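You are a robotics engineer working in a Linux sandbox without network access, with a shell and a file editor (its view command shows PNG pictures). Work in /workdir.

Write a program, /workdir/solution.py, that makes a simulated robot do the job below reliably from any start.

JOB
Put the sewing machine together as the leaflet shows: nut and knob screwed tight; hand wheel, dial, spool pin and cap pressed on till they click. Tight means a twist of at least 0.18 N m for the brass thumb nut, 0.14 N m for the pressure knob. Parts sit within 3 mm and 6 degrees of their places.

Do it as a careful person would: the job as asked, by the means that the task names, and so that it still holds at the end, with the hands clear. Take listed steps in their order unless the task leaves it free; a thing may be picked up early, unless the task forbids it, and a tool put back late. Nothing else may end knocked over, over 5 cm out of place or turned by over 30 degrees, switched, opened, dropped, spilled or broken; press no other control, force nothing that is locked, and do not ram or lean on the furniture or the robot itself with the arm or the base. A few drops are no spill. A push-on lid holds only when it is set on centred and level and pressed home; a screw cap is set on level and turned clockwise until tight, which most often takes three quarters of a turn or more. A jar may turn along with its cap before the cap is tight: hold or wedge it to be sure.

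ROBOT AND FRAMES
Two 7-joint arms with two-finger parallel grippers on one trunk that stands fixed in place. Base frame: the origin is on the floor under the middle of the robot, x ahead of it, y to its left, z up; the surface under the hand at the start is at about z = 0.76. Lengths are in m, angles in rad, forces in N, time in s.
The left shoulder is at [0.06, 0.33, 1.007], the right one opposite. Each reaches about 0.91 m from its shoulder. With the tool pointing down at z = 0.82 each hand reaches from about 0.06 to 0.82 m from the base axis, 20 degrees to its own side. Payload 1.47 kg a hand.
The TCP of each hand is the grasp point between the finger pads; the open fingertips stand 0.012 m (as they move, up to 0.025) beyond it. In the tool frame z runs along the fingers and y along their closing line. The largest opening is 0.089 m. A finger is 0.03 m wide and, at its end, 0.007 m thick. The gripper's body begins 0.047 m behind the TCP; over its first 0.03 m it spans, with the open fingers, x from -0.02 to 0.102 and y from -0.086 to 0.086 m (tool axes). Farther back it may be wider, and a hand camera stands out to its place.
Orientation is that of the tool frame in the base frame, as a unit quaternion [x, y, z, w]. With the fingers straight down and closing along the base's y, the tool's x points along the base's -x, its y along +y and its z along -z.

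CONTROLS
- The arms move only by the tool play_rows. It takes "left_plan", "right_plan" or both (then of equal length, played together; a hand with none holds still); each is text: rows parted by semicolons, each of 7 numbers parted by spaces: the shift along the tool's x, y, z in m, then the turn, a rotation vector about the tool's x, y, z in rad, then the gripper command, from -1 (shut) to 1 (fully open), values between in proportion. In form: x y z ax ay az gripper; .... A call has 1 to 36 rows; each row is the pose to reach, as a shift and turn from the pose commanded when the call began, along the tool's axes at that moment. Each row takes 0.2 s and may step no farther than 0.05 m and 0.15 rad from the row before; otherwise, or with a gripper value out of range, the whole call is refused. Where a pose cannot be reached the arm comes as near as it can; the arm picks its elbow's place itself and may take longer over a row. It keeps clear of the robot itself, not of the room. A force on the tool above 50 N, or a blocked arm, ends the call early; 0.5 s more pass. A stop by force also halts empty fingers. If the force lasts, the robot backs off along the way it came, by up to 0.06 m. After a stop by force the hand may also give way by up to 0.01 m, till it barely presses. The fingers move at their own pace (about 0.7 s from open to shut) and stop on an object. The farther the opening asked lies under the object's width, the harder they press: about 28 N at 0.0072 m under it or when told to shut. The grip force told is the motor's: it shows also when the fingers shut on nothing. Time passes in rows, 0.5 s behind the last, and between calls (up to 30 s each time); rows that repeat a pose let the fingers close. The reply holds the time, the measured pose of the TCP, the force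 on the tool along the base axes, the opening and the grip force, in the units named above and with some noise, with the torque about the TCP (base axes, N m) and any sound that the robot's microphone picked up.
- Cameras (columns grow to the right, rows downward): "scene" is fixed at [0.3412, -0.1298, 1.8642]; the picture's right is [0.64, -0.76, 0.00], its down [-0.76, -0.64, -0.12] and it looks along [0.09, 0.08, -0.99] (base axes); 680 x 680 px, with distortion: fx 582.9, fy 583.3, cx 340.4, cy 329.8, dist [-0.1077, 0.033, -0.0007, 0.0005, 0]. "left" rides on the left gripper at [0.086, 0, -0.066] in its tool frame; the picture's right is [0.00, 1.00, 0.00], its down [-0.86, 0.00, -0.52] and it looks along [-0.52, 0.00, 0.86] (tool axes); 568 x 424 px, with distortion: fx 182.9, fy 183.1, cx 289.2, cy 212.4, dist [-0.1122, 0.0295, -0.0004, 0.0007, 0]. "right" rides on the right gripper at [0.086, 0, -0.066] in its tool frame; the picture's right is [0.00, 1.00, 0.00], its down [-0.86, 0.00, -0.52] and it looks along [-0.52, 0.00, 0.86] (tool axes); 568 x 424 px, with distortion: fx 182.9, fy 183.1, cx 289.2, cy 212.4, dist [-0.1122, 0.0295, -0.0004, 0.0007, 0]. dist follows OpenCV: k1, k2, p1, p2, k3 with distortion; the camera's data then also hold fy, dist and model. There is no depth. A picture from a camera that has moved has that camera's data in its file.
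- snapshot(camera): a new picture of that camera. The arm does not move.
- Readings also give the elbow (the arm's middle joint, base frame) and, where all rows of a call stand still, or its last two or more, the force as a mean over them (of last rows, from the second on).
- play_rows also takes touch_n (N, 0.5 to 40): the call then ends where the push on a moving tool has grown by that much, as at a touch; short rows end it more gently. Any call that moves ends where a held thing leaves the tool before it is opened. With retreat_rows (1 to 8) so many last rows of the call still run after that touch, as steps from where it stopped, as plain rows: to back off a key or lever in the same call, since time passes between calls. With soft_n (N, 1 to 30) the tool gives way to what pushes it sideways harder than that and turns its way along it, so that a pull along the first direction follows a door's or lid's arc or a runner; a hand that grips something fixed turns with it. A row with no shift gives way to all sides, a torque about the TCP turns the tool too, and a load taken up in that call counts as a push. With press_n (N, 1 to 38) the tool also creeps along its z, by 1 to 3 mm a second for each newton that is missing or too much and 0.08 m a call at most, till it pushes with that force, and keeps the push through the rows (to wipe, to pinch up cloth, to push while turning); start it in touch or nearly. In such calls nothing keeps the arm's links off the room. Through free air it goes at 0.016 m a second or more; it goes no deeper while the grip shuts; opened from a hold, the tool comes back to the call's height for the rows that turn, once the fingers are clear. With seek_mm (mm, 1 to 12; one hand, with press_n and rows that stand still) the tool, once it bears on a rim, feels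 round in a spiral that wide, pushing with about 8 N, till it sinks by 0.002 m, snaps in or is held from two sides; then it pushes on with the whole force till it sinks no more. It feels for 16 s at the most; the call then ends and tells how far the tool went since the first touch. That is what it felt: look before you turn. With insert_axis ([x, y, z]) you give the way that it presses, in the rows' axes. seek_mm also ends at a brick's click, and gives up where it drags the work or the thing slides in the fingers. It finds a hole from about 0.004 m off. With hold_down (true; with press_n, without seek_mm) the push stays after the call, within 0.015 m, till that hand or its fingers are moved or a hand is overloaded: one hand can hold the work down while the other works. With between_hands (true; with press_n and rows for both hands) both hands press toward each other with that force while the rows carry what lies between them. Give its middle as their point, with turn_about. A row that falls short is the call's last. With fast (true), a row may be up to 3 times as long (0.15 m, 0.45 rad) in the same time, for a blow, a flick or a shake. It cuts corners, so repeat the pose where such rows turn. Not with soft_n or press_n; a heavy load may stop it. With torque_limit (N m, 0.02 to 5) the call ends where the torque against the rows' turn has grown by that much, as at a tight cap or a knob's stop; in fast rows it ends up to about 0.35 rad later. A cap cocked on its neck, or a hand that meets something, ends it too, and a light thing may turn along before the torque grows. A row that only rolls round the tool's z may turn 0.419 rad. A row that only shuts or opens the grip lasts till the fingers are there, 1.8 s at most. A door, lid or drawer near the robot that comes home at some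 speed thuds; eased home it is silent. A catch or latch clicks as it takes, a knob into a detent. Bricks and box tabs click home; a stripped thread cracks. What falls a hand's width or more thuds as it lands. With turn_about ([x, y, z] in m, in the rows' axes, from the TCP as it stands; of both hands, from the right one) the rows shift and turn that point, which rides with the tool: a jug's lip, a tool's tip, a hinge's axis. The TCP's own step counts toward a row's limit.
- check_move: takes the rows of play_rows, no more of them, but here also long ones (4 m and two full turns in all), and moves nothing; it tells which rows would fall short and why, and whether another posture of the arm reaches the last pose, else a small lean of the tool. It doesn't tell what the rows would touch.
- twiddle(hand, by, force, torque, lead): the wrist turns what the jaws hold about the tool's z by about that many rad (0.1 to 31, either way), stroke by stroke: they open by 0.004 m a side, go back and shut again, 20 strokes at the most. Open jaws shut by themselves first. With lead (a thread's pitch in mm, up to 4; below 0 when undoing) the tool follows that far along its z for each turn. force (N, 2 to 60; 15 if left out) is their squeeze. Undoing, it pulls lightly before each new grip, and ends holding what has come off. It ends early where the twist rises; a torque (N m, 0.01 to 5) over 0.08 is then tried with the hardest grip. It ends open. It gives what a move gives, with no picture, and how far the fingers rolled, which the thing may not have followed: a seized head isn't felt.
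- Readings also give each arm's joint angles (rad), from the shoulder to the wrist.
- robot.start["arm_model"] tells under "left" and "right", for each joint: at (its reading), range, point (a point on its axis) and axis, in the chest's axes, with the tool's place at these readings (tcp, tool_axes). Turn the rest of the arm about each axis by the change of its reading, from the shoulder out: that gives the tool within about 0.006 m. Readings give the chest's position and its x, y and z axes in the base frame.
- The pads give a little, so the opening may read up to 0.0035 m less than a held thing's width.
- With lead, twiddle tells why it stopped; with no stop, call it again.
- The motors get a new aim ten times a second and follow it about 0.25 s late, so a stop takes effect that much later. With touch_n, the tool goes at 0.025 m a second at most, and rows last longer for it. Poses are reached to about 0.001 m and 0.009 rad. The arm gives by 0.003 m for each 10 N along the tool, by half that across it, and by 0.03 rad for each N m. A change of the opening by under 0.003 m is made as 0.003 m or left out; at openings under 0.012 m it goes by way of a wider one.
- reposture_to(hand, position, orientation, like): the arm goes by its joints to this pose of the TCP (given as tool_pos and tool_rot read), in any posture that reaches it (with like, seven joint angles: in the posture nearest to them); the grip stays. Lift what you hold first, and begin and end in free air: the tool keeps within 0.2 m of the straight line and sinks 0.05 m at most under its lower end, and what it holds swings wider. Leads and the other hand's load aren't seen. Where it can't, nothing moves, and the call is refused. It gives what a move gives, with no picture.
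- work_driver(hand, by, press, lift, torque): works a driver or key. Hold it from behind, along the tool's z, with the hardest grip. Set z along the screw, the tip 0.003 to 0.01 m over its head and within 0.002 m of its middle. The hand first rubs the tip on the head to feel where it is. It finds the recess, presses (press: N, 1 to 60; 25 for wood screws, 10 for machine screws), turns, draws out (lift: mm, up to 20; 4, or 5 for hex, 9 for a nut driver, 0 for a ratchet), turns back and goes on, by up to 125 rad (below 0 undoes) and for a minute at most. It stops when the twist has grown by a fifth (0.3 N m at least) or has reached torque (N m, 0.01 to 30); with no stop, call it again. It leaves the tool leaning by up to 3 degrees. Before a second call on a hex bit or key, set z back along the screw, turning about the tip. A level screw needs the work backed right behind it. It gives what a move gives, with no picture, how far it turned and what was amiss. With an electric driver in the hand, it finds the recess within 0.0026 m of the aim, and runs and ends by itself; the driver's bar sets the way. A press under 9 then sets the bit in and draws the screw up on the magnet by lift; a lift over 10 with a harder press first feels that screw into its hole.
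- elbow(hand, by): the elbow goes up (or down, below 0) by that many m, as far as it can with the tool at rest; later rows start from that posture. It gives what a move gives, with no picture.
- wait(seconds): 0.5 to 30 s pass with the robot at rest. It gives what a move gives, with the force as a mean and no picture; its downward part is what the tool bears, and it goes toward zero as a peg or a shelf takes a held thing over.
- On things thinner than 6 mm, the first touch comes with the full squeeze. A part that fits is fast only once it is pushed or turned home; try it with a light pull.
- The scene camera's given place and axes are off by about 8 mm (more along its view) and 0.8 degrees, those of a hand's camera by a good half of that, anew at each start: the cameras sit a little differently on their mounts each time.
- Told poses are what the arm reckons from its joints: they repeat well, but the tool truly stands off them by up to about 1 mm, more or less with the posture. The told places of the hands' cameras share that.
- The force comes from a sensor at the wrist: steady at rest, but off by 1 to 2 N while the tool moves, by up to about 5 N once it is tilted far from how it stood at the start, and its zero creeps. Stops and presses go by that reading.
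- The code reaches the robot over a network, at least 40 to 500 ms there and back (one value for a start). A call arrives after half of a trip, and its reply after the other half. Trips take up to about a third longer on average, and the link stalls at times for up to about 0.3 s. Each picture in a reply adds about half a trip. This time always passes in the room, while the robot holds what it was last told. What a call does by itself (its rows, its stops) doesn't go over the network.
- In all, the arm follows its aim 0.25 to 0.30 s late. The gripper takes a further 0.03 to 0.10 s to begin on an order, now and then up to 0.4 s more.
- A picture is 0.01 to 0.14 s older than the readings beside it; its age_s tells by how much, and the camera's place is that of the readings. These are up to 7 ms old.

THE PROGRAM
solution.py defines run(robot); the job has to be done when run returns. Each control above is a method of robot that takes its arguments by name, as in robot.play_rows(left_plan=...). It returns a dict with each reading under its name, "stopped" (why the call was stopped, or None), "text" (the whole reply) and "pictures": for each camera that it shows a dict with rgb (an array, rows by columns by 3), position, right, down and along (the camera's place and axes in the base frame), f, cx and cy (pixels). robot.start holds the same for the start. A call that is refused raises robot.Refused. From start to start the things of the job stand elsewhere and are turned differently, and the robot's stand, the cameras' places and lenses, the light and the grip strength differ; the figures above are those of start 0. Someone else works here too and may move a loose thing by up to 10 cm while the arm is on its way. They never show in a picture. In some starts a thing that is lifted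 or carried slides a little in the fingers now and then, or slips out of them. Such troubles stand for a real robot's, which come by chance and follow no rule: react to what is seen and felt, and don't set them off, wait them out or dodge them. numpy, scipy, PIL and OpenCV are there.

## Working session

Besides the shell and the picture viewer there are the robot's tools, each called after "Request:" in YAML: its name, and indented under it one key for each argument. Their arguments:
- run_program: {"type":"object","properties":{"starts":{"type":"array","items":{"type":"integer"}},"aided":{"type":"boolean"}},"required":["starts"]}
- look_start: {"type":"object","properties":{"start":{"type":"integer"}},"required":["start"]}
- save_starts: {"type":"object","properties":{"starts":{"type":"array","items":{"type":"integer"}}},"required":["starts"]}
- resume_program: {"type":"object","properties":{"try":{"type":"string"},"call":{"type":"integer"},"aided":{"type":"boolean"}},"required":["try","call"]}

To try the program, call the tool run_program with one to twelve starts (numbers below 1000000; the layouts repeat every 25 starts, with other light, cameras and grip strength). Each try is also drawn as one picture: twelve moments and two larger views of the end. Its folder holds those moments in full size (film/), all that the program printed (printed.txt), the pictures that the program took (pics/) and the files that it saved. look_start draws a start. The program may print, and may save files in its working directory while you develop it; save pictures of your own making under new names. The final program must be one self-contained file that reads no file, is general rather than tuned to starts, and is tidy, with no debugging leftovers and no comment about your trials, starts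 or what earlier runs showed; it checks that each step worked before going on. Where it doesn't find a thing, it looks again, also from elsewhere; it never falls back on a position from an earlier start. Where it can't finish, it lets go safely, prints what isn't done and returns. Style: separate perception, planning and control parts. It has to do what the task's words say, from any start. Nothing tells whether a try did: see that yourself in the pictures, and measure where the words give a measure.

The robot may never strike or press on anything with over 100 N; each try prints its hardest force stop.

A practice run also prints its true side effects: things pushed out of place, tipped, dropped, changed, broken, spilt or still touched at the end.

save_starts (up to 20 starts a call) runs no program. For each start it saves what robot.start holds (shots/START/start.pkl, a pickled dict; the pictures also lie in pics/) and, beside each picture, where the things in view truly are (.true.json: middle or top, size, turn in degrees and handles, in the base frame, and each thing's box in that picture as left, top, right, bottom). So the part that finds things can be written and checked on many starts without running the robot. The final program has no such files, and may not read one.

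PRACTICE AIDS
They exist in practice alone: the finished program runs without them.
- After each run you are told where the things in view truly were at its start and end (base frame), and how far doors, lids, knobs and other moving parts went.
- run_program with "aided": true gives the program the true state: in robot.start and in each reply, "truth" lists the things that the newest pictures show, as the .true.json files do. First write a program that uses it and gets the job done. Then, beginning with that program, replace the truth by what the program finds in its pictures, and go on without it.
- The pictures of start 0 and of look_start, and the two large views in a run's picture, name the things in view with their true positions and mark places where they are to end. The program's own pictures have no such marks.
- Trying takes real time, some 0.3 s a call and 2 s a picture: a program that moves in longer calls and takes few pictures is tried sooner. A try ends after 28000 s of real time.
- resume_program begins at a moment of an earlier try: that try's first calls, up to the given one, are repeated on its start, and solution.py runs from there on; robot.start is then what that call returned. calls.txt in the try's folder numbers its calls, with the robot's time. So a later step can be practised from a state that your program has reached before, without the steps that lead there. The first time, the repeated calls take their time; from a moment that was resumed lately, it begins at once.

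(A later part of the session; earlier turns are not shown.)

```bash
cd /workdir/dev; tail -22 p0_head.py; sed -n 1,62p p1_kit.py; cat p3_plan.py
```

```text
        """Edge points as seen from the eye, and their weights (zero where they face away)."""
        point, tangent, n1, n2 = (self.edges[:, i:i + 3] for i in (0, 3, 6, 9))
        bevel, side, _, weight = self.edges[:, 12:].T
        mitre = (n1 + n2) / (1 + dot(n1, n2))[:, None]
        core = point - (bevel * (side == 0))[:, None] * mitre
        sight = eye - core
        sight -= dot(sight, tangent)[:, None] * tangent
        lean = np.minimum(bevel / (np.linalg.norm(sight, axis=1) + 1e-9), 1)
        sight = unit(sight)
        facing = (dot(n1, sight) > lean + 0.03) * 1 + (dot(n2, sight) > lean + 0.03)
        across = np.cross(tangent, sight)
        across *= np.where(side == 0, np.sign(dot(across, mitre)), side)[:, None]
        grazing = across * np.sqrt(1 - lean ** 2)[:, None] + sight * lean[:, None]
        rim = (side != 0) | (facing == 1)
        normal = np.where(rim[:, None], grazing, unit(mitre))
        shown = rim | ((facing == 2) & (bevel < 1.1 * MM))
        return core + bevel[:, None] * normal, weight * shown


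def dot(a, b):
    return np.einsum("...i,...i->...", a, b)



# The kit's frame lies on the board under the middle of the bed.  A part's frame lies in the face
# on which it is seated, and the part goes home along its own -z.

TABLE_HEIGHT = 0.76
TABLE_EDGE = -0.215
BOARD_THICKNESS = 9 * MM
BED_HEIGHT = 40 * MM


def board_shape():
    """The table, and the board with its rim and the racks that the parts come on."""
    s = Shape(8.0).box((TABLE_EDGE / MM, 700), (-900, 900), (-60, -9)).box((-170, 170), (-340, 340), (-30, 0))
    s.patch((-160, 160), (-330, 330), 0, "wood", 40).patch((-80, 170), (-150, 150), 0, None)
    for side in (-1, 1):
        s.box(sorted((165 * side, 170 * side)), (-340, 340), (-9, 3))
        s.box((-170, 170), sorted((335 * side, 340 * side)), (-9, 3))
        s.box((-142, -108), (45 * side - 3, 45 * side + 7), (0, 8))
        s.box((96 + 30 * side, 104 + 30 * side), (174, 216), (0, 8))
    s.box((-144, -126), (186, 214), (0, 4)).box((80, 142), (-236, -213), (0, 10))
    s.box((98, 122), (268, 292), (0, 112)).box((98, 122), (-297, -273), (0, 12.6))
    return s.box((103, 163), (29, 49), (0, 76)).cylinder((-125, -200, 0), 8, (0, 8))


def bed_shape():
    s = Shape(3.0).block((-65.1, 65.1), (-135.2, 135.2), (10, 40), "cream", 14.6, 0, (0, 0, 1), False)
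    well = (54.9, 115.1)
    s.box((-65, 65), (-127, well[0]), (0, 40)).box((-57, 57), (-135, 0), (0, 40))
    s.box((-60, 60), (well[1], 135), (0, 40)).box((-48, 32), well, (0, 18.4))
    s.box((-65, -54.5), (0, 125), (0, 40)).box((38.5, 65), (0, 125), (0, 40))
    s.box((-56, -48), well, (0, 36)).box((32, 40), well, (0, 36))
    s.patch((-57, 41), (52, 118), 40, None).patch((-46, 30), (57, 113), 18.4, "hole")
    s.rectangle((-54.5, 38.5), well, 40).rectangle((-48, 32), well, 18.4, 0.3)
    for x in (-48, 32):
        s.line((x, well[0], 36), (x, well[1], 36), weight=0.5)
    s.circle((-26, 85, 23), 19.15).circle((-26, 85, 23), 16.55).cylinder((-26, 85, 0), 19.15, (18, 23))
    for y in (77, 93):
        s.cylinder((14, y, 0), 2.1, (18, 26))
    s.box((-15, 39), (-114, -56), (40, 49.7))
    s.rectangle((-15, 39), (-114, -56), 49.7, 0.3).rectangle((-12, 36), (-111, -59), 49.7, 0.3)
    return s.lathe([(3.95, 52, 0, None), (3.95, 179.5, 1, None), (0, 179.5, 0, None)], (12, -85, 0))


def case_shape():
    return Shape(1.5).lathe([(0, 0, 0, "black"), (14.6, 0, 0.5, None), (15.9, 1.4, 0.5, "black"),
                             (15.9, 9, 1, "black"), (11.05, 9, 1, "black"), (11.05, 2, 0.3, "black"),
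                             (0, 2, 0, None)])


def dog_shape():
    s = Shape(1.5).block((-10, 10), (-13.9, 13.9), (0, 12.9), "brass", 1.5, 0.5)
    for y in (-13, 0, 13):
        s.patch((-9.5, 9.5), (y - 1.8, y + 1.8), 15, None)
        s.block((-9, 9), (y - 1.1, y + 1.1), (12.9, 15), "steel", weights=(0, 0, 0.3))
    for y in (-8, 8):
        s.patch((-3.3, 3.3), (y - 3.3, y + 3.3), 12.9, None)
    for y, (z, up) in ((y, end) for y in (-8, 8) for end in ((12.9, Z), (0, -Z))):
        s.spot((0, y, z), 2.76, up)
    return s




# =============================================================================
# 3. Planning
# =============================================================================

DOWN = np.diag([-1.0, 1.0, -1.0])


def pointing_down(yaw=0.0, pitch=0.0):
    return turn(Z * yaw) @ DOWN @ turn(Y * pitch)


def excess(value, limit, scale):
    return np.square(np.maximum(value - limit, 0) / scale)


class Kinematics:
    """One arm's joints.  All methods work on many postures at once."""

    FREE = [0, 1, 3, 4, 5, 6]
    FULL_STRETCH = 0.643

    def __init__(self, start, side):
        model = start["arm_model"][side]
        chest = frame(start["chest position"], nearest_rotation(np.transpose(start["chest axes"])))
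        self.zero, self.limits = np.array(model["at"]), np.array(model["range"])
        self.points = carry(chest, np.array(model["point"]))
        self.axes = unit(model["axis"]) @ chest[:3, :3].T
        self.tool = chest @ frame(model["tcp"], nearest_rotation(np.transpose(model["tool_axes"])))
        self.shoulder = self.points[1]

    def forward(self, joints):
        """Tool poses, and a point and the direction of each joint's axis."""
        poses = np.tile(np.eye(4), (len(joints), 1, 1))
        points, axes = np.zeros((2, len(joints), 7, 3))
        for i, (point, axis) in enumerate(zip(self.points, self.axes)):
            points[:, i] = poses[:, :3, :3] @ point + poses[:, :3, 3]
            axes[:, i] = poses[:, :3, :3] @ axis
            skew = np.zeros((4, 4))
            skew[:3, :3] = np.cross(np.eye(3), axis)
            skew[:3, 3] = -np.cross(axis, point)
            angle = (joints[:, i] - self.zero[i])[:, None, None]
            poses = poses @ (np.eye(4) + np.sin(angle) * skew + (1 - np.cos(angle)) * (skew @ skew))
        return poses @ self.tool, points, axes

    def solve(self, poses):
        """Elbow-up postures for the tool poses, and how awkward each is (inf: out of reach)."""
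        joints = np.tile([0, -0.2, 0, 1.8, 0, 1.2, 0], (len(poses), 1))
        away = poses[:, :3, 3] - 0.2 * poses[:, :3, 2] - self.shoulder
        joints[:, 0] = np.arctan2(away[:, 1], away[:, 0]) * np.sign(self.axes[0, 2])
        tools, _, axes = self.forward(joints)
        sense = dot(axes[:, 6], tools[:, :3, 2])
        twist = tools[:, :3, :3].transpose(0, 2, 1) @ poses[:, :3, :3]
        joints[:, 6] = sense * np.arctan2(twist[:, 1, 0] - twist[:, 0, 1], twist[:, 0, 0] + twist[:, 1, 1])
        for _ in range(24):
            tools, points, axes = self.forward(joints)
            swing = np.cross(tools[:, :3, :3], poses[:, :3, :3], axis=1).sum(-1) / 2
            miss = np.c_[poses[:, :3, 3] - tools[:, :3, 3], 0.3 * swing]
            effect = np.concatenate([np.cross(axes, tools[:, None, :3, 3] - points), 0.3 * axes], 2)[:, self.FREE]
            step = np.linalg.solve(effect @ effect.transpose(0, 2, 1) + 2e-4 * np.eye(6), effect @ miss[..., None])[..., 0]
            joints[:, self.FREE] += step / np.maximum(1, np.abs(step).max(1, keepdims=True) / 0.4)
            joints[:, 6] = (joints[:, 6] + math.pi) % (2 * math.pi) - math.pi
        stretch = np.linalg.norm(points[:, 5] - self.shoulder, axis=1)
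        spare = np.minimum(joints - self.limits[:, 0], self.limits[:, 1] - joints)
        strain = (excess(stretch, 0.58, 0.035) + excess(-spare[:, 6], -0.7, 0.3) + excess(-spare[:, 3], -0.3, 0.2)
                  + np.square(joints[:, 4] / 1.2) + excess(-np.abs(joints[:, 5]), -0.4, 0.3))
        reached = (np.linalg.norm(miss, axis=1) < MM) & (spare.min(1) > 0.04) & (stretch < self.FULL_STRETCH)
        return joints, np.where(reached, strain, np.inf)

    def forearm_room(self, joints, solids):
        """The least gap between the solids and the wrist or forearm in these postures."""
        _, points, _ = self.forward(joints)
        elbow, wrist = points[:, 3], points[:, 5]
        line = wrist + np.linspace(0, 1, 7)[:, None, None] * (elbow - wrist)
        return solids.clearance(np.concatenate([*line, points[:, 6]])).min() - 0.075


def room(solids, tool, width, load=None):
    """The least gap between the solids and the hand at this opening, or the points that it carries."""
    points, margins = gripper_points(round(width / MM))
    solids = solids.near(carry(tool, np.array([0.02, 0, -0.08])), 0.19) if load is None else solids
    gap = (solids.clearance(carry(tool, points)) - margins).min()
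    return gap if load is None else min(gap, solids.clearance(carry(tool, load)).min())


def raised(pose, height):
    return shifted(pose, Z * max(height - pose[2, 3], 0))


def line_between(a, b, step=0.012):
    gap = difference(b, a)
    count = math.ceil(max(np.linalg.norm(gap[:3]), 0.2 * np.linalg.norm(gap[3:])) / step + 1e-6)
    return [between(a, b, (i + 1) / count) for i in range(count)]


def swing_between(kinematics, a, joints_a, b, joints_b):
    """The tool's poses and the postures as the joints run evenly from one posture to another."""
    count = max(2, math.ceil(np.abs(joints_b - joints_a).max() / 0.025))
    shares = np.linspace(0, 1, count + 1)
    joints = joints_a + shares[:, None] * (joints_b - joints_a)
    tools = kinematics.forward(joints)[0]
    first, last = difference(a, tools[0]), difference(b, tools[-1])
    return [nudged(tool, first + share * (last - first)) for tool, share in zip(tools, shares)][1:], joints


def plan_route(hand, goal, solids):
    """Legs of a clear way from where the hand is to the goal: up, across and down.  None if
    there is no such way."""
    start, kinematics, width = hand.aim, hand.kinematics, hand.width
    load = None if hand.load is None else carry(hand.grip, hand.load.hull[::1 + len(hand.load.hull) // 500])
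    wanted = min(0.015, 0.75 * min(room(solids, end, width, load) for end in (start, goal)))
    lowest = min(start[2, 3], goal[2, 3])
    heights = np.unique(np.r_[lowest + np.arange(0, 0.42, 0.03), start[2, 3], goal[2, 3]])
    ends = [np.array([raised(end, height) for height in heights[heights >= end[2, 3]]]) for end in (start, goal)]
    (joints_a, strain_a), (joints_b, strain_b) = (kinematics.solve(poses) for poses in ends)
    joints_a[0], strain_a[0] = hand.joints, 0.0
    joints_a[:, 6] += 2 * math.pi * np.round((hand.joints[6] - joints_a[:, 6]) / (2 * math.pi))
    for poses, strain in zip(ends, (strain_a, strain_b)):
        strain[np.cumsum(np.isinf(strain)) > 0] = np.inf
    pairs = [(i, j) for i in np.flatnonzero(np.isfinite(strain_a)) for j in np.flatnonzero(np.isfinite(strain_b))]

    def detour(pair):
        a, b = ends[0][pair[0]][2, 3], ends[1][pair[1]][2, 3]
        return a + b + 0.9 * abs(a - b)

    def clear(poses, gap):
        order = np.argsort(np.arange(len(poses)) * 0.618 % 1)
        return all(room(solids, poses[i], width, load) > gap for i in order)

    for i, j in sorted(pairs, key=detour):
        a, b = ends[0][i], ends[1][j]
        across, joints = swing_between(kinematics, a, joints_a[i], b, joints_b[j])
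        near = np.linalg.norm(a[:3, 3] - b[:3, 3]) < 0.03
        if clear(across, wanted if near or i == 0 or j == 0 else max(wanted, 0.012)):
            up, down = line_between(start, a), line_between(b, goal)
            if clear(up + down, min(wanted, 0.002)) and kinematics.forearm_room(joints[::4], hand.reachable(solids)) > 0:
                return [leg for leg, used in ((up, i > 0), (across, True), (down, j > 0)) if used]
    return None


def viewpoints(hand, target, solids, distances, earlier=(), yaws=None, hiders=None):
    """Tool poses from which the hand's camera sees the target, best first: near, easy to get
    to, and from other sides than the earlier eyes."""
    sides = [Z] + [math.cos(lean) * Z + math.sin(lean) * heading(angle)
                   for lean in (20 * DEG, 38 * DEG, 55 * DEG) for angle in np.arange(12) * 30 * DEG]
    yaws = np.arange(16) * 22.5 * DEG if yaws is None else yaws
    turns = np.array([pointing_down(yaw, pitch * DEG) for yaw in yaws for pitch in (-18, 0, 18)])
    eyes = target + np.concatenate([distance * np.array(sides) for distance in distances])
    hidden = (solids if hiders is None else hiders).hide(eyes, target)
    eyes = eyes[hidden == hidden.all()]
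    eye, axes = (values[index] for values, index in zip((eyes, turns), grid(range(len(eyes)), range(len(turns))).T))
    ray = np.einsum("nji,nj->ni", axes @ LENS[:3, :3], target - eye)
    across, down = ray[:, 0] / np.maximum(ray[:, 2], MM), ray[:, 1] / np.maximum(ray[:, 2], MM)
    cost = (2 * np.log(np.linalg.norm(ray, axis=1) / distances[0]) / math.log(1.5) + across ** 2
            + 2 * (down + 0.25) ** 2 + 0.3 * (axes[:, 2, 2] > -0.99))
    for other in earlier:
        cost += 4 * np.exp(-np.sum(np.square(unit(eye - target) - unit(other - target)), 1) / 0.3)
    tools = np.tile(np.eye(4), (len(eye), 1, 1))
    tools[:, :3, :3], tools[:, :3, 3] = axes, eye - axes @ LENS[:3, 3]
    cost += np.where((np.abs(across) < 0.8) & (down > -0.75) & (down < 0.1), 0, np.inf)
    order = np.argsort(cost)[:np.isfinite(cost).sum()]
    for batch in np.split(order, range(400, len(order), 400)):
        joints, strain = hand.kinematics.solve(tools[batch])
        total = cost[batch] + strain + 0.4 * np.abs(joints - hand.joints).max(1)
        for i in np.argsort(total)[:np.isfinite(total).sum()]:
            if room(solids, tools[batch[i]], hand.width) > 0.012:
                yield tools[batch[i]]


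def way_out(tool):
    """The direction nearest to straight up in which open fingers slide off what is between them."""
    return unit(Z - tool[2, 1] * tool[:3, 1])


@functools.lru_cache(maxsize=None)
def holds_of(part):
    """The ways to hold a part: the tool's poses in its frame, their widths, and their costs."""
    rows, hull = [], part.hull[::1 + len(part.hull) // 400]
    for grip in part.grips:
        balance = carry(inverse(grip.frame), part.balance)
        for yaw, pitch in grid([0] if part.round else [0, math.pi], np.arange(-180, 180, 7.5) * DEG):
            axes = pointing_down(yaw, pitch)
            x, _, z = (grip.patch @ axes).T
            middle = np.clip(balance @ axes[:, 0], x.min() - 4 * MM, x.max() + 4 * MM)
            for centre, tip in grid(middle + MM * np.array([0, 4, -4, 8, -8, 12, -12, 17, -17, 26, -26]),
                                    z.min() + MM * np.array([2, 2.6, 3.2, 4, 5, 6, 7.5, 9, 11, 14, 18, 24, 30, 38])):
                touch = (np.clip((14.5 * MM - np.abs(x - centre)) / (2 * MM), 0, 1)
                         * np.clip((tip - z) / (1.5 * MM), 0, 1) * (z > tip - 37 * MM))
                if touch.max() < 1:
                    continue
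                mean = np.array([touch @ x, 0, touch @ z]) / touch.sum()
                span = math.sqrt(12 * (touch @ ((x - mean[0]) ** 2 + (z - mean[2]) ** 2)) / touch.sum())
                lever = np.linalg.norm((axes @ mean - balance)[:2]) if part.radius > 0.05 else 0.0
                cost = ((5 * MM / (span + 0.5 * MM)) ** 2 + ((mean[0] - centre) / (12 * MM)) ** 2
                        + (lever / (18 * MM)) ** 2 + (2 * MM / (tip - mean[2])) ** 2
                        + 0.4 * (abs(math.sin(2 * pitch)) > 0.01))
                hold = grip.frame @ frame(axes @ [centre, 0, tip - finger_reach(grip.width)], axes)
                if cost < 5 and gripper_solids(round(grip.width / MM) + 6).clearance(carry(inverse(hold), hull)).min() > 0:
                    rows.append((hold, grip.width, cost))
    return [np.array(column) for column in zip(*rows)]


def crowding(gap):
    return np.where(gap > 0.3 * MM, np.square(1.2 * MM / np.maximum(gap, 0.3 * MM)), np.inf)


class Station:
    """A place where a part is taken or let go, with all the poses in which it is the same there.

    spare: how far each finger stands off the part when open; stroke: the way that the part
    travels straight there, seen from the station.
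    """

    STEEPEST = 68 * DEG

    def __init__(self, part, poses, solids, spare, stroke, penalties=0.0):
        self.part, self.poses, self.spare, self.stroke = part, poses, spare, stroke
        self.solids = solids.near(poses[0][:3, 3], 0.4)
        holds, self.widths, _ = holds_of(part)
        self.tools = poses[None] @ holds[:, None]
        lean = np.arccos(np.clip(-self.tools[..., 2, 2], -1, 1))
        self.rough = np.where(lean < self.STEEPEST, np.square(lean / (32 * DEG)), np.inf) + penalties
        self.exact = {}

    def narrow(self, wanted):
        """Rules out the holds that aren't wanted, and those with a fingertip in something."""
        self.rough[~wanted] = np.inf
        hold, turn_ = np.nonzero(np.isfinite(self.rough))
        tools, gaps = self.tools[hold, turn_], np.ones(len(hold))
        tips = np.array([finger_reach(width) for width in self.widths])[hold]
        near = self.solids.near(carry(self.poses[0], self.part.middle), self.part.radius + 0.03)
        for x, side, out in grid([-15 * MM, 0, 15 * MM], [-1, 1], [0, self.spare + 7 * MM]):
            corner = np.c_[np.full(len(hold), x), side * (self.widths[hold] / 2 + out), tips, np.ones(len(hold))]
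            gaps = np.minimum(gaps, near.clearance((tools @ corner[..., None])[:, :3, 0]))
        self.tip_cost = np.full(self.rough.shape, np.inf)
        self.tip_cost[hold, turn_] = crowding(gaps)
        return np.isfinite(self.tip_cost).any(1)

    def strains(self, hand, wanted):
        """How awkward each pose is for a hand."""
        strains = np.full(self.rough.shape, np.inf)
        index = np.nonzero(np.isfinite(self.tip_cost) & wanted[:, None])
        tools = self.tools[index]
        if len(tools):
            keys = np.c_[np.round(tools[:, :3, 3] / 0.025), np.round(tools[:, :3, :2] * 5).reshape(-1, 6)]
            _, first, kind = np.unique(keys, axis=0, return_index=True, return_inverse=True)
            ends = np.r_[tools[first], frame(self.stroke) @ tools[first]]
            strains[index] = hand.kinematics.solve(ends)[1].reshape(2, -1).max(0)[kind.ravel()]
        return strains

    def gap(self, hold, turn_, spare=None):
        tool, width = self.tools[hold, turn_], self.widths[hold]
        opening = min(width + 2 * (spare or self.spare), FULL_OPENING)
        stands = [(tool, opening), (tool, width), (shifted(tool, self.stroke / 2), width),
                  (shifted(tool, way_out(tool) * 0.015), opening), (shifted(tool, self.stroke), width)]
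        gap = 1.0
        for pose, opening in stands:
            gap = min(gap, room(self.solids, pose, opening)) if gap > 0 else gap
        return gap

    def best(self, hand, hold, strains, limit):
        """The cost and the number of the best pose for this hold, if it costs under the limit."""
        base = self.rough[hold] + strains[hold]
        bounds, best = base + self.tip_cost[hold], (limit, None)
        for turn_ in np.argsort(bounds):
            if bounds[turn_] >= best[0]:
                break
            if (hold, turn_) not in self.exact:
                self.exact[hold, turn_] = max(crowding(self.gap(hold, turn_)), self.tip_cost[hold, turn_])
            cost, tool = base[turn_] + self.exact[hold, turn_], self.tools[hold, turn_]
            if cost < best[0] and hand.can_reach([tool, shifted(tool, self.stroke)], self.solids):
                best = (cost, turn_)
        return best

    def opening(self, hold, turn_, most):
        """The widest opening, up to that much on each side, that leaves room."""
        needed = min(self.gap(hold, turn_), 2.5 * MM) - 0.1 * MM
        spares = [spare for spare in np.arange(most, self.spare, -MM) if self.gap(hold, turn_, spare) > needed]
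        return min(self.widths[hold] + 2 * max(spares, default=self.spare), FULL_OPENING)


class Transfer:
    """A planned move of a part: the hand, its hold, and the part's poses at both ends."""

    def __init__(self, hand, hold, cost, source, source_turn, target, target_turn):
        self.hand, self.cost = hand, cost
        self.hold, self.width = holds_of(source.part)[0][hold], source.widths[hold]
        self.start, self.end = source.poses[source_turn], target.poses[target_turn]
        self.lift = source.stroke
        self.take_opening = source.opening(hold, source_turn, 7 * MM)
        self.leave_opening = target.opening(hold, target_turn, 5 * MM)


def plan_transfer(part, source, target, hands, coaxial=False, shunned=()):
    """The best way to take the part from one station to the other; None if there is none.
    coaxial: the tool has to stand on the part's axis.  shunned: tool poses that came to nothing."""
    holds, widths, costs = holds_of(part)
    wanted = np.isfinite(source.rough).any(1) & np.isfinite(target.rough).any(1)
    if coaxial:
        wanted &= (holds[:, 2, 2] < -0.9999) & (np.abs(holds[:, 0, 3]) < 0.3 * MM)
    for station in (source, target):
        for tool in shunned:
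            station.rough += 6 * (np.abs(station.tools - tool).max((2, 3)) < 0.3)
        wanted &= station.narrow(wanted)
    if coaxial:
        wanted &= (target.tip_cost < 1).all(1)
    options = []
    for hand, surcharge in hands:
        strains = [station.strains(hand, wanted) for station in (source, target)]
        bounds = [(station.rough + station.tip_cost + strain).min(1) for station, strain in zip((source, target), strains)]
        totals = costs + surcharge + bounds[0] + bounds[1]
        options += [(totals[hold], hand, hold, costs[hold] + surcharge, bounds[1][hold], strains)
                    for hold in np.flatnonzero(np.isfinite(totals))]
    least, choice = 45.0, None
    for bound, hand, hold, cost, target_bound, strains in sorted(options, key=lambda option: option[0]):
        if bound > least - 0.15 or len(source.exact) + len(target.exact) > (1500 if choice else 6000):
            break
        taking, source_turn = source.best(hand, hold, strains[0], least - cost - target_bound)
        if source_turn is not None:
            leaving, target_turn = target.best(hand, hold, strains[1], least - cost - taking)
            if target_turn is not None:
                least = cost + taking + leaving
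                choice = (hand, hold, least, source, source_turn, target, target_turn)
    return choice and Transfer(*choice)


def same_poses(part, pose):
    """All poses in which the part would lie as it does in this one."""
    poses = pose @ part.spins
    return np.r_[poses, poses @ part.flip] if part.flips else poses


def tidy_pose(part, pose):
    """The same pose; for a round part, spun so that its y is level and its better end is up."""
    if part.flips and pose[2, 2] < -0.01:
        pose = pose @ part.flip
    if not part.round:
        return pose
    axis = pose[:3, 2]
    level = unit(np.cross(Z, axis)) if abs(axis[2]) < 0.998 else unit(Y - axis[1] * axis)
    return frame(pose[:3, 3], np.c_[np.cross(level, axis), level, axis])


def lift_of(world, part):
    """The straight stroke that frees a part: out of its seat or rack if it is in one, else up."""
    rack = None if part.rack is None or part.rack[2, 2] < 0.9 else world.kit @ part.rack
    for home in (world.goal(part), rack):
        if home is not None and home[:3, 2] @ part.pose[:3, 2] > 0.95:
            offset = carry(inverse(home), part.pose[:3, 3])
            if np.linalg.norm(offset[:2]) < 6 * MM and -0.01 < offset[2] < part.depth:
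                sunk = part.depth if home[2, 3] > world.kit[2, 3] + 0.012 else 0.01
                return home[:3, 2] * (sunk - offset[2] + 0.02)
    return Z * 0.035


def source_station(world, part):
    return Station(part, same_poses(part, tidy_pose(part, part.pose)), world.solids(part.name), 2.5 * MM,
                   lift_of(world, part))


def seat_station(world, part):
    seat = world.goal(part)
    return Station(part, same_poses(part, seat), world.solids(part.name), 5 * MM if part.twist else 1.5 * MM,
                   seat[:3, 2] * (part.depth + 0.012))


def free_spot(world, part, hands):
    """A clear place on the board that the hands reach easily."""
    spots = carry(world.kit, grid(np.arange(-0.13, 0.1, 0.01), np.arange(-0.3, 0.301, 0.01), [0]))
    solids = world.solids(part.name)
    solids = solids.subset(solids.poses[:, 2, 3] > world.kit[2, 3] - 0.01)
    gap = np.min([solids.clearance(spots + Z * height) - 0.5 * height for height in (0.004, 0.04, 0.1)], 0) - part.radius
    reach = np.max([np.linalg.norm((spots - hand.kinematics.shoulder)[:, :2], axis=1) for hand in hands], 0)
    return spots[np.argmin(excess(-gap, -0.04, 0.01) + excess(np.abs(reach - 0.42), 0.05, 0.08))]


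def rest_station(world, part, spot, on_side=False):
    """The poses in which a part can be put down on the spot so that it comes to stand upright
    (or to lie on its side); it may be let go leaning, if it then falls the right way."""
    size = np.ptp(part.hull, axis=0)
    tipping = math.atan2(size[:2].min(), size[2])
    leans = [lean * DEG for lean in (12, 24, 36) if lean * DEG < tipping - 18 * DEG]
    about = [Y, -Y] if part.round else [Y, -Y, X, -X]
    tilts = [axis * math.pi / 2 for axis in about] if on_side else [0 * Y] + [axis * lean for axis in about for lean in leans]
    poses, penalties = [], []
    for tilt in tilts:
        for yaw in np.arange(12) * 30 * DEG:
            axes = turn(Z * yaw) @ turn(tilt)
            poses.append(frame(np.r_[(spot - axes @ part.middle)[:2], spot[2] - (part.hull @ axes[2]).min()], axes))
            penalties.append(0.0 if on_side else np.square(np.linalg.norm(tilt) / (20 * DEG)))
    poses, penalties = np.array(poses), np.array(penalties)
    if part.flips:
        poses, penalties = np.r_[poses, poses @ part.flip], np.r_[penalties, penalties]
    return Station(part, poses, world.solids(part.name), 2.5 * MM, Z * 0.03, penalties)


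def elevation(pose):
    return math.asin(np.clip(pose[2, 2], -1, 1))


def plan_move(world, part, hands, shunned, in_place):
    """The next transfer of the part, and whether it ends in its seat; else the part is put down
    so that it can be taken in a better way.  hands: each hand with a surcharge on its use."""
    def plan(target, coaxial=False):
        return plan_transfer(part, source_station(world, part), target, hands, coaxial, shunned)

    goal = world.goal(part)
    direct = plan(seat_station(world, part), part.twist > 0 or in_place and goal[2, 2] > 0.9)
    tilt = abs(elevation(tidy_pose(part, part.pose)) - elevation(goal))
    if direct and (not part.stands or tilt < 5 * DEG or tilt < 60 * DEG and direct.cost < 10):
        return direct, True
    nearest = min(hands, key=lambda pair: np.linalg.norm(pair[0].kinematics.shoulder - part.pose[:3, 3]))
    spot = free_spot(world, part, [hand for hand, _ in ([nearest] if tilt > 5 * DEG else hands)])
    rest = plan(rest_station(world, part, spot)) if part.stands else None
    if not (rest or direct) and part.radius < 0.1:
        rest = plan(rest_station(world, part, spot, on_side=True))
    return (rest, False) if rest else (direct, True)


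def plan_setting_aside(world, hand):
    """A pose on its rack or on a free spot in which the hand can leave what it holds."""
    part, solids = hand.load, world.solids()
    if part.rack is None:
        poses = rest_station(world, part, free_spot(world, part, [hand])).poses
    else:
        poses = same_poses(part, world.kit @ part.rack)
    tools = poses @ inverse(hand.grip)
    cost = hand.kinematics.solve(tools)[1] + 5 * (tools[:, 2, 2] + 1) - 20 * np.abs(poses[:, 2, 2])
    cost += [5 * np.clip(1 - room(solids, tool, hand.width + 0.006) / (2 * MM), 0, 10) for tool in tools]
    return poses[cost.argmin()]
```

```bash
cd /workdir/dev; cat p4_ctrl.py; cat q_dev.py; cat lib.py
```

```text
# =============================================================================
# 4. Control
# =============================================================================

class Trouble(Exception):
    """A step did not go as planned."""


class Mishap(Trouble):
    """A trouble that came by chance, so that the same step may well work next time."""


class Hand:
    """One arm with its gripper and camera.  `pose` is where the tool is, `aim` where it was
    last sent; `load` is the part that it holds and `grip` that part's pose in the tool frame."""

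    def __init__(self, robot, side):
        self.robot, self.side = robot, side
        self.kinematics = Kinematics(robot.start, side)
        self.camera = Camera()
        self.load = self.grip = None
        self.command = 1.0
        self.offset = np.zeros(3)
        self.sounds = ""
        self._read(robot.start)
        self.first_view = self._view(robot.start, 1.0)
        self.aim = self.pose
        shoulder = self.kinematics.shoulder
        self.rest = frame(shoulder + [0.27, 0.25 * shoulder[1], 0.13], pointing_down(-np.sign(shoulder[1]) * math.pi / 2))
        self.berth = Shape().box((-60, 120), (-90, 90), (-330, 30)).solids.at(self.rest)
        self.foot = Shape().cylinder((*shoulder[:2] / MM, 0), 80, (600, 1080)).solids
        self.neighbour = Solids()

    @property
    def pose(self):
        return self.camera.base @ self.told

    def _read(self, reply):
        side = self.side
        self.told = frame(reply[side + "_tool_pos"] + self.offset,
                          Rotation.from_quat(reply[side + "_tool_rot"]).as_matrix())
        self.joints = np.array(reply[side + "_joint angles"])
        self.width = max(reply[side + "_grip_width"], 0.0)
        self.force = np.array(reply.get(side + "_mean force", reply[side + "_force"]))
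        self.sounds += str(reply.get("heard") or "")
        self.reply = reply
        return reply

    def _view(self, reply, trust):
        """A picture also tells the tool's pose, more finely than the readings do."""
        view = View(reply["pictures"][self.side], self.camera, gripper_solids(round(self.width / MM)))
        told = view.told @ inverse(LENS)
        self.offset = self.offset + trust * (told[:3, 3] - self.told[:3, 3])
        self.told = told
        return view

    def look(self):
        return self._view(self.robot.snapshot(camera=self.side), 0.2)

    def lost_load(self):
        return self.load is not None and self.width < self.held_width - 3 * MM

    def reachable(self, solids):
        """Those of the solids that the forearm has to mind: all but the arm's own foot and berth."""
        own = np.array([self.kinematics.shoulder, self.berth.poses[0, :3, 3]])
        return solids.subset(solids.distances(own).min(1) > 0)

    def can_reach(self, poses, solids):
        joints, strain = self.kinematics.solve(np.array(poses))
        return np.isfinite(strain).all() and self.kinematics.forearm_room(joints, self.reachable(solids) + self.neighbour) > 0

    def play(self, poses, springy=False, **options):
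        """Runs through the poses, a row each.  Tells whether the call was stopped on the way.
        springy: the tool bears on something, and is meant to lag behind its aim."""
        poses = list(poses)
        while poses:
            rows = [difference(inverse(self.aim) @ pose, np.eye(4)) for pose in poses[:36]]
            rows = rows[:next((i for i, row in enumerate(rows) if np.linalg.norm(row[3:]) > 1.9), 36)]
            plan = ";".join(" ".join(f"{value:.5f}" for value in (*row, self.command)) for row in rows)
            reply = self._read(self.robot.play_rows(**{self.side + "_plan": plan}, **options))
            self.aim, poses = poses[len(rows) - 1], poses[len(rows):]
            if self.lost_load():
                self.aim = self.pose
                raise Mishap("it slipped out of the fingers")
            lag = difference(self.aim, self.pose)
            astray = np.linalg.norm(lag[:3]) > 2.5 * MM or np.linalg.norm(lag[3:]) > 1.5 * DEG
            if reply["stopped"] or astray and not springy or "press_n" in options:
                self.aim = self.pose
                if reply["stopped"] or poses:
                    return True
        return False

    def follow(self, legs, pace=1.0):
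        """Moves along the legs of a route, gently at the ends of each."""
        rows, last = [], self.aim
        for leg in legs:
            dense = [pose for a, b in zip([last] + leg, leg) for pose in line_between(a, b, 0.003)]
            steps = np.array([difference(b, a) for a, b in zip([last] + dense, dense)])
            times = np.cumsum(np.maximum(np.linalg.norm(steps[:, :3], axis=1) / 0.04,
                                         np.linalg.norm(steps[:, 3:], axis=1) / 0.108)) / pace
            ease = [mark for mark in (0.3,) if mark < times[-1] / 2]
            count = math.ceil(times[-1] - sum(ease))
            marks = np.r_[ease, np.linspace(sum(ease), times[-1], count + 1)[1:]]
            marks = np.r_[marks[:-1], [times[-1] - 0.12] * int(times[-1] > 0.5), times[-1]]
            rows += [dense[i] for i in np.minimum(np.searchsorted(times, marks), len(dense) - 1)]
            last = leg[-1]
        stopped = self.play(rows + [last])
        if not stopped and 4 * MM < np.linalg.norm(self.pose[:3, 3] - last[:3, 3]) < 0.03:
            debug("short landing", mmdeg(difference(self.pose, last)), self.force)
            stopped = self.play(line_between(self.aim, last) + [last], touch_n=10)
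        if stopped or np.linalg.norm(self.pose[:3, 3] - last[:3, 3]) > 4 * MM:
            raise Trouble(f"the {self.side} hand did not get where it was sent")
        if len(rows) > 1:
            self.aim = between(self.aim, self.pose, 0.8 if len(rows) > 6 else 0.4)

    def go(self, goal, solids):
        legs = plan_route(self, goal, solids)
        if legs is None:
            raise Trouble(f"the {self.side} hand has no clear way")
        self.follow(legs, 1.0 if self.load is None else 0.7)
        self.raise_elbow()

    def raise_elbow(self):
        """The elbow sags as the tool is turned; this brings it back up."""
        natural = self.kinematics.solve(self.pose[None])[0][0]
        best, now = self.kinematics.forward(np.array([natural, self.joints]))[1][:, 3]
        if np.linalg.norm(best - now) > 0.1 and best[2] > now[2] + 0.01:
            self._read(self.robot.elbow(hand=self.side, by=float(best[2] - now[2])))
            debug("elbow", best[2] - now[2], self.joints, mmdeg(difference(self.pose, self.aim)), self.reply["stopped"], self.reply["t"])
            self.aim = self.pose

    def move(self, goal, pace=0.5):
        """A short, straight move in free air."""
        self.follow([[goal]], pace)

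    def feel(self, goal, touch=3.0, step=4 * MM, **options):
        """Moves straight toward the goal till something is touched.  Tells whether it was."""
        return self.play(line_between(self.aim, goal, step), touch_n=touch, **options)

    def open(self, width):
        self.command = float(np.clip(2 * width / FULL_OPENING - 1, -1, 1))
        self.play([self.aim] * (4 if self.holding() else 2))

    def holding(self):
        return self.reply[self.side + '_grasp_force'] > 3

    def shut(self):
        self.command = -1.0
        self.play([self.aim] * 3)

    def seek(self, axis, width):
        """Feels round in a spiral for the way in, against the axis."""
        way = (-axis @ self.aim[:3, :3]).round(4).tolist()
        self.play([self.aim] * 12, press_n=8, insert_axis=way, seek_mm=width / MM)

    def clicked(self):
        return "snap" in self.sounds or "click" in self.sounds

    def press(self, axis, force, travel):
        """Pushes harder and harder against the axis till a click is heard, or the force or the
        travel is reached; then takes the push off.  Tells whether it clicked."""
        start, touch, unloaded = self.aim, self.pose, self.force
        for depth in np.arange(1, 30) * MM:
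            push, gone = (self.force - unloaded) @ axis, (touch - self.pose)[:3, 3] @ axis
            debug("press", depth / MM - 1, push, gone / MM, mmdeg(difference(self.pose, touch)), self.force - unloaded, self.sounds)
            if self.clicked() or push > force or gone > travel or self.play([shifted(start, -axis * depth)] * 3, True):
                break
        for _ in range(4):
            push = (self.force - unloaded) @ axis
            if push > 2.5:
                self.play([shifted(self.aim, axis * (push * 0.2 * MM + 0.5 * MM))] * 3, True)
                debug("unload", mmdeg(difference(self.pose, self.aim)), self.force - unloaded, self.sounds)
        return self.clicked()

    def twiddle(self, by, torque, pitch):
        """Turns what is between the fingers.  Tells how far they rolled, and whether the twist was reached."""
        reply = self._read(self.robot.twiddle(hand=self.side, by=by, force=15, torque=torque, lead=pitch / MM))
        self.aim = self.pose
        if "nothing" in str(reply["stopped"]):
            raise Trouble("it is no longer between the fingers")
        return reply.get("fingers rolled", 0.0), "torque asked" in str(reply["stopped"])


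# ---- dev harness ----
import pickle, time, sys, types, os, json, traceback
class _G: robot=None; n=0; truth=[]; t=0; views=[]; tag=''
def debug(*a):
    print(f'[{_G.n} t{_G.t:.0f} c{time.process_time():.0f}]',*[np.round(x, 2) if isinstance(x, (float, np.ndarray)) else x for x in a], flush=True)
def mmdeg(d): return np.round(np.r_[d[:3]*1e3,d[3:]/DEG],1)
_NAME={'cotton reel':'pink cotton reel','lower bobbin':'pink bobbin','winder bobbin':'pink bobbin'}
def truth(part,pose):
    c=carry(pose,part.middle); T=[t for t in _G.truth or [] if t['name']==_NAME.get(part.name,part.name)]
    mine=f'at {np.round(c*1e3,1)} tilt {angle_between(pose[:3,2],Z)/DEG:.1f}'
    if not T: return mine
    t=min(T,key=lambda t:np.linalg.norm(t['centre']-c)); return mine+f' ERR {np.round((c-t["centre"])*1e3,1)} true tilt {t["tilt"]}'
class Proxy:
    def __getattr__(s,name):
        if name.startswith('__'): raise AttributeError(name)
        f=getattr(_G.robot,name)
        if name in('start','Refused'): return f
        def call(**k):
            r=f(**k); _G.n+=1; _G.t=r.get('t',_G.t)
            if name=='snapshot':
                tr=r.get('truth'); _G.truth=tr if isinstance(tr,list) else []
            with open('trace.txt','a') as o:
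                o.write(f'#{_G.n} {name} '+str({a:(b if not a.endswith('plan') else f"{b.count(';')+1} rows .. "+b.split(';')[-1]) for a,b in k.items()})+'\n'+('' if name=='snapshot' else r['text'])+'\n')
            return r
        return call
_view=Hand._view
def _v(self,reply,trust):
    v=_view(self,reply,trust); v.n=_G.n; v.truth=_G.truth; v.side=self.side; v.load=self.load and self.load.name; v.grip=self.grip; _G.views.append(v); return v
Hand._view=_v
class _U(pickle.Unpickler):
    def find_class(s,m,n): return globals()[n] if n in globals() and m in(__name__,'solution','__main__','builtins') and n not in('object','list','dict','set') else super().find_class(m,n)
def run(robot):
    np.set_printoptions(precision=2,suppress=True,linewidth=200)
    if __name__ not in sys.modules or not hasattr(sys.modules[__name__],'Assembler'): sys.modules[__name__]=types.SimpleNamespace(**globals())
    _G.robot=robot; cfg=json.load(open('/workdir/dev/cfg.json'))
    def save(tag): pickle.dump((a,_G.n),open(f'state_{_G.n}.pkl','wb')); debug('== checkpoint',tag)
    try:
        if 'arm_model' not in robot.start or robot.start.get('t',0)>1:
            a,_G.n=_U(open('/workdir/runs/'+cfg['state'],'rb')).load()
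            for new in kit_parts():
                old=a.world.parts.pop(new.name); new.pose,new.fitted,new.fast=old.pose,old.fitted,old.fast; a.world.parts[new.name]=new
            a.world.board,a.world.bed=board_shape(),bed_shape()
        else:
            a=Assembler(Proxy()); a.prepare(); save('prepared')
        for part in a.world.parts.values():
            if not part.fitted:
                debug('=====',part.name); a.install(part); save(part.name)
            if part.name==cfg.get('until'): break
    except Exception: traceback.print_exc(file=sys.stdout,limit=-3)
    finally:
        pickle.dump((a,_G.views),open('views.pkl','wb')); print('\n'*2500)
import sys,pickle,glob,json,time; sys.path.insert(0,'/workdir/dev')
for _f in sorted(glob.glob('/workdir/dev/p[0-9]*.py')): exec(compile(open(_f).read(),_f,'exec'))
from vw import sheet
np.set_printoptions(precision=2,suppress=True,linewidth=170)
def overlay(view,items,c,half,n=360,gain=1.3,others=Solids()):
    c=np.array(c); u=view.project(np.array([c]))[0]; r=half/np.linalg.norm(c-view.eye)*view.focal[0]/max(.6,unit(c-view.eye)@view.pose[:3,2]); s=n/(2*r)
    M=np.array([[s,0,n/2-s*u[0]],[0,s,n/2-s*u[1]]]); im=np.clip(cv2.warpAffine(view.rgb,M,(n,n),flags=cv2.INTER_CUBIC)*gain,0,255).astype(np.uint8)
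    for shape,pose in items:
        t=Trace(shape,pose,view,others,2)
        if len(t.index)<1: continue
        g,sup=t.misses(t.pixels,.7)
        for p,q in zip(t.pixels,sup):
            cv2.circle(im,tuple(np.round((M@np.r_[p,1])*8).astype(int)),7,(0,255,0) if q>.4 else (255,0,0),-1,cv2.LINE_AA,3)
    return im
def mmdeg(d): return np.round(np.r_[d[:3]*1e3,d[3:]/DEG],2)
RUNS=['008_start14','009_start26','009_start27','010_start43','010_start44','010_start45','010_start47']
def load_run(run):
    d=pickle.load(open(f'/workdir/runs/{run}/log.pkl','rb')); w=World(); w.kit=d['kit']; cams={}
    for s in HANDS: cams[s]=Camera(); vars(cams[s]).update(d['cams'][s])
    for p in w.parts.values():
        if p.rack is not None: p.pose=w.kit@p.rack
    vs=[]
    for e in d['log']:
        v=View(e['picture'],cams[e['side']],gripper_solids(round(e['width']/MM))); v.tag=e['tag']; v.truth=e['truth']; v.side=e['side']; vs.append(v)
    return w,vs,d
for _n in ('_G','Proxy'): globals()[_n]=type(_n,(),{})
class _U(pickle.Unpickler):
    def find_class(s,m,n): return globals()[n] if m in('<run_path>',) else super().find_class(m,n)
def load_try(run,name='views.pkl'):
    a,V=_U(open(glob.glob(f'/workdir/runs/{run}*/{name}')[0],'rb')).load()
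    for new in kit_parts():
        old=a.world.parts[new.name]; new.pose,new.fitted,new.fast=old.pose,old.fitted,getattr(old,"fast",True); a.world.parts[new.name]=new
    a.world.board,a.world.bed=board_shape(),bed_shape()
    return a,({v.n:v for v in V} if name=='views.pkl' else V)
def measure(build,params,items,others=Solids(),fitpose=True,rounds=(2.0,1.2,.7,.6)):
    """Gauss-Newton on shape parameters (mm). items: list of [pose, views]."""
    names=list(params); x=np.array([params[k] for k in names],float); x0=x.copy()
    for spread in rounds:
        for it in range(2):
            s=build(**dict(zip(names,x))); H=np.eye(len(x))/9; g=(x0-x)/9
            ds=[build(**dict(zip(names,x+1e-3*e))) for e in np.eye(len(x))]
            for item in items:
                if fitpose: item[0]=fit_pose(s,item[0],item[1],slack(1,1),others,(spread,))
                for t in traces_of(s,item[0],item[1],others,math.ceil(2.2*spread+.5)):
                    eye=carry(inverse(item[0]),t.view.eye)
                    J=np.array([dot(t.view.project(carry(item[0],d.outline(eye)[0][t.index]))-t.pixels,t.normal)/1e-3 if len(d.edges)==len(s.edges) else 0*t.weight for d in ds]).T
                    gap,sup=t.misses(t.pixels,spread); wt=t.weight*sup/.8
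                    H+=J.T@(J*wt[:,None]); g+=J.T@(wt*gap)
            x+=np.linalg.solve(H,g)
    sd=np.sqrt(np.diag(np.linalg.inv(H)))
    print(', '.join(f'{k}={v:.2f}±{e:.2f}' for k,v,e in zip(names,x,sd))); return build(**dict(zip(names,x)))
```

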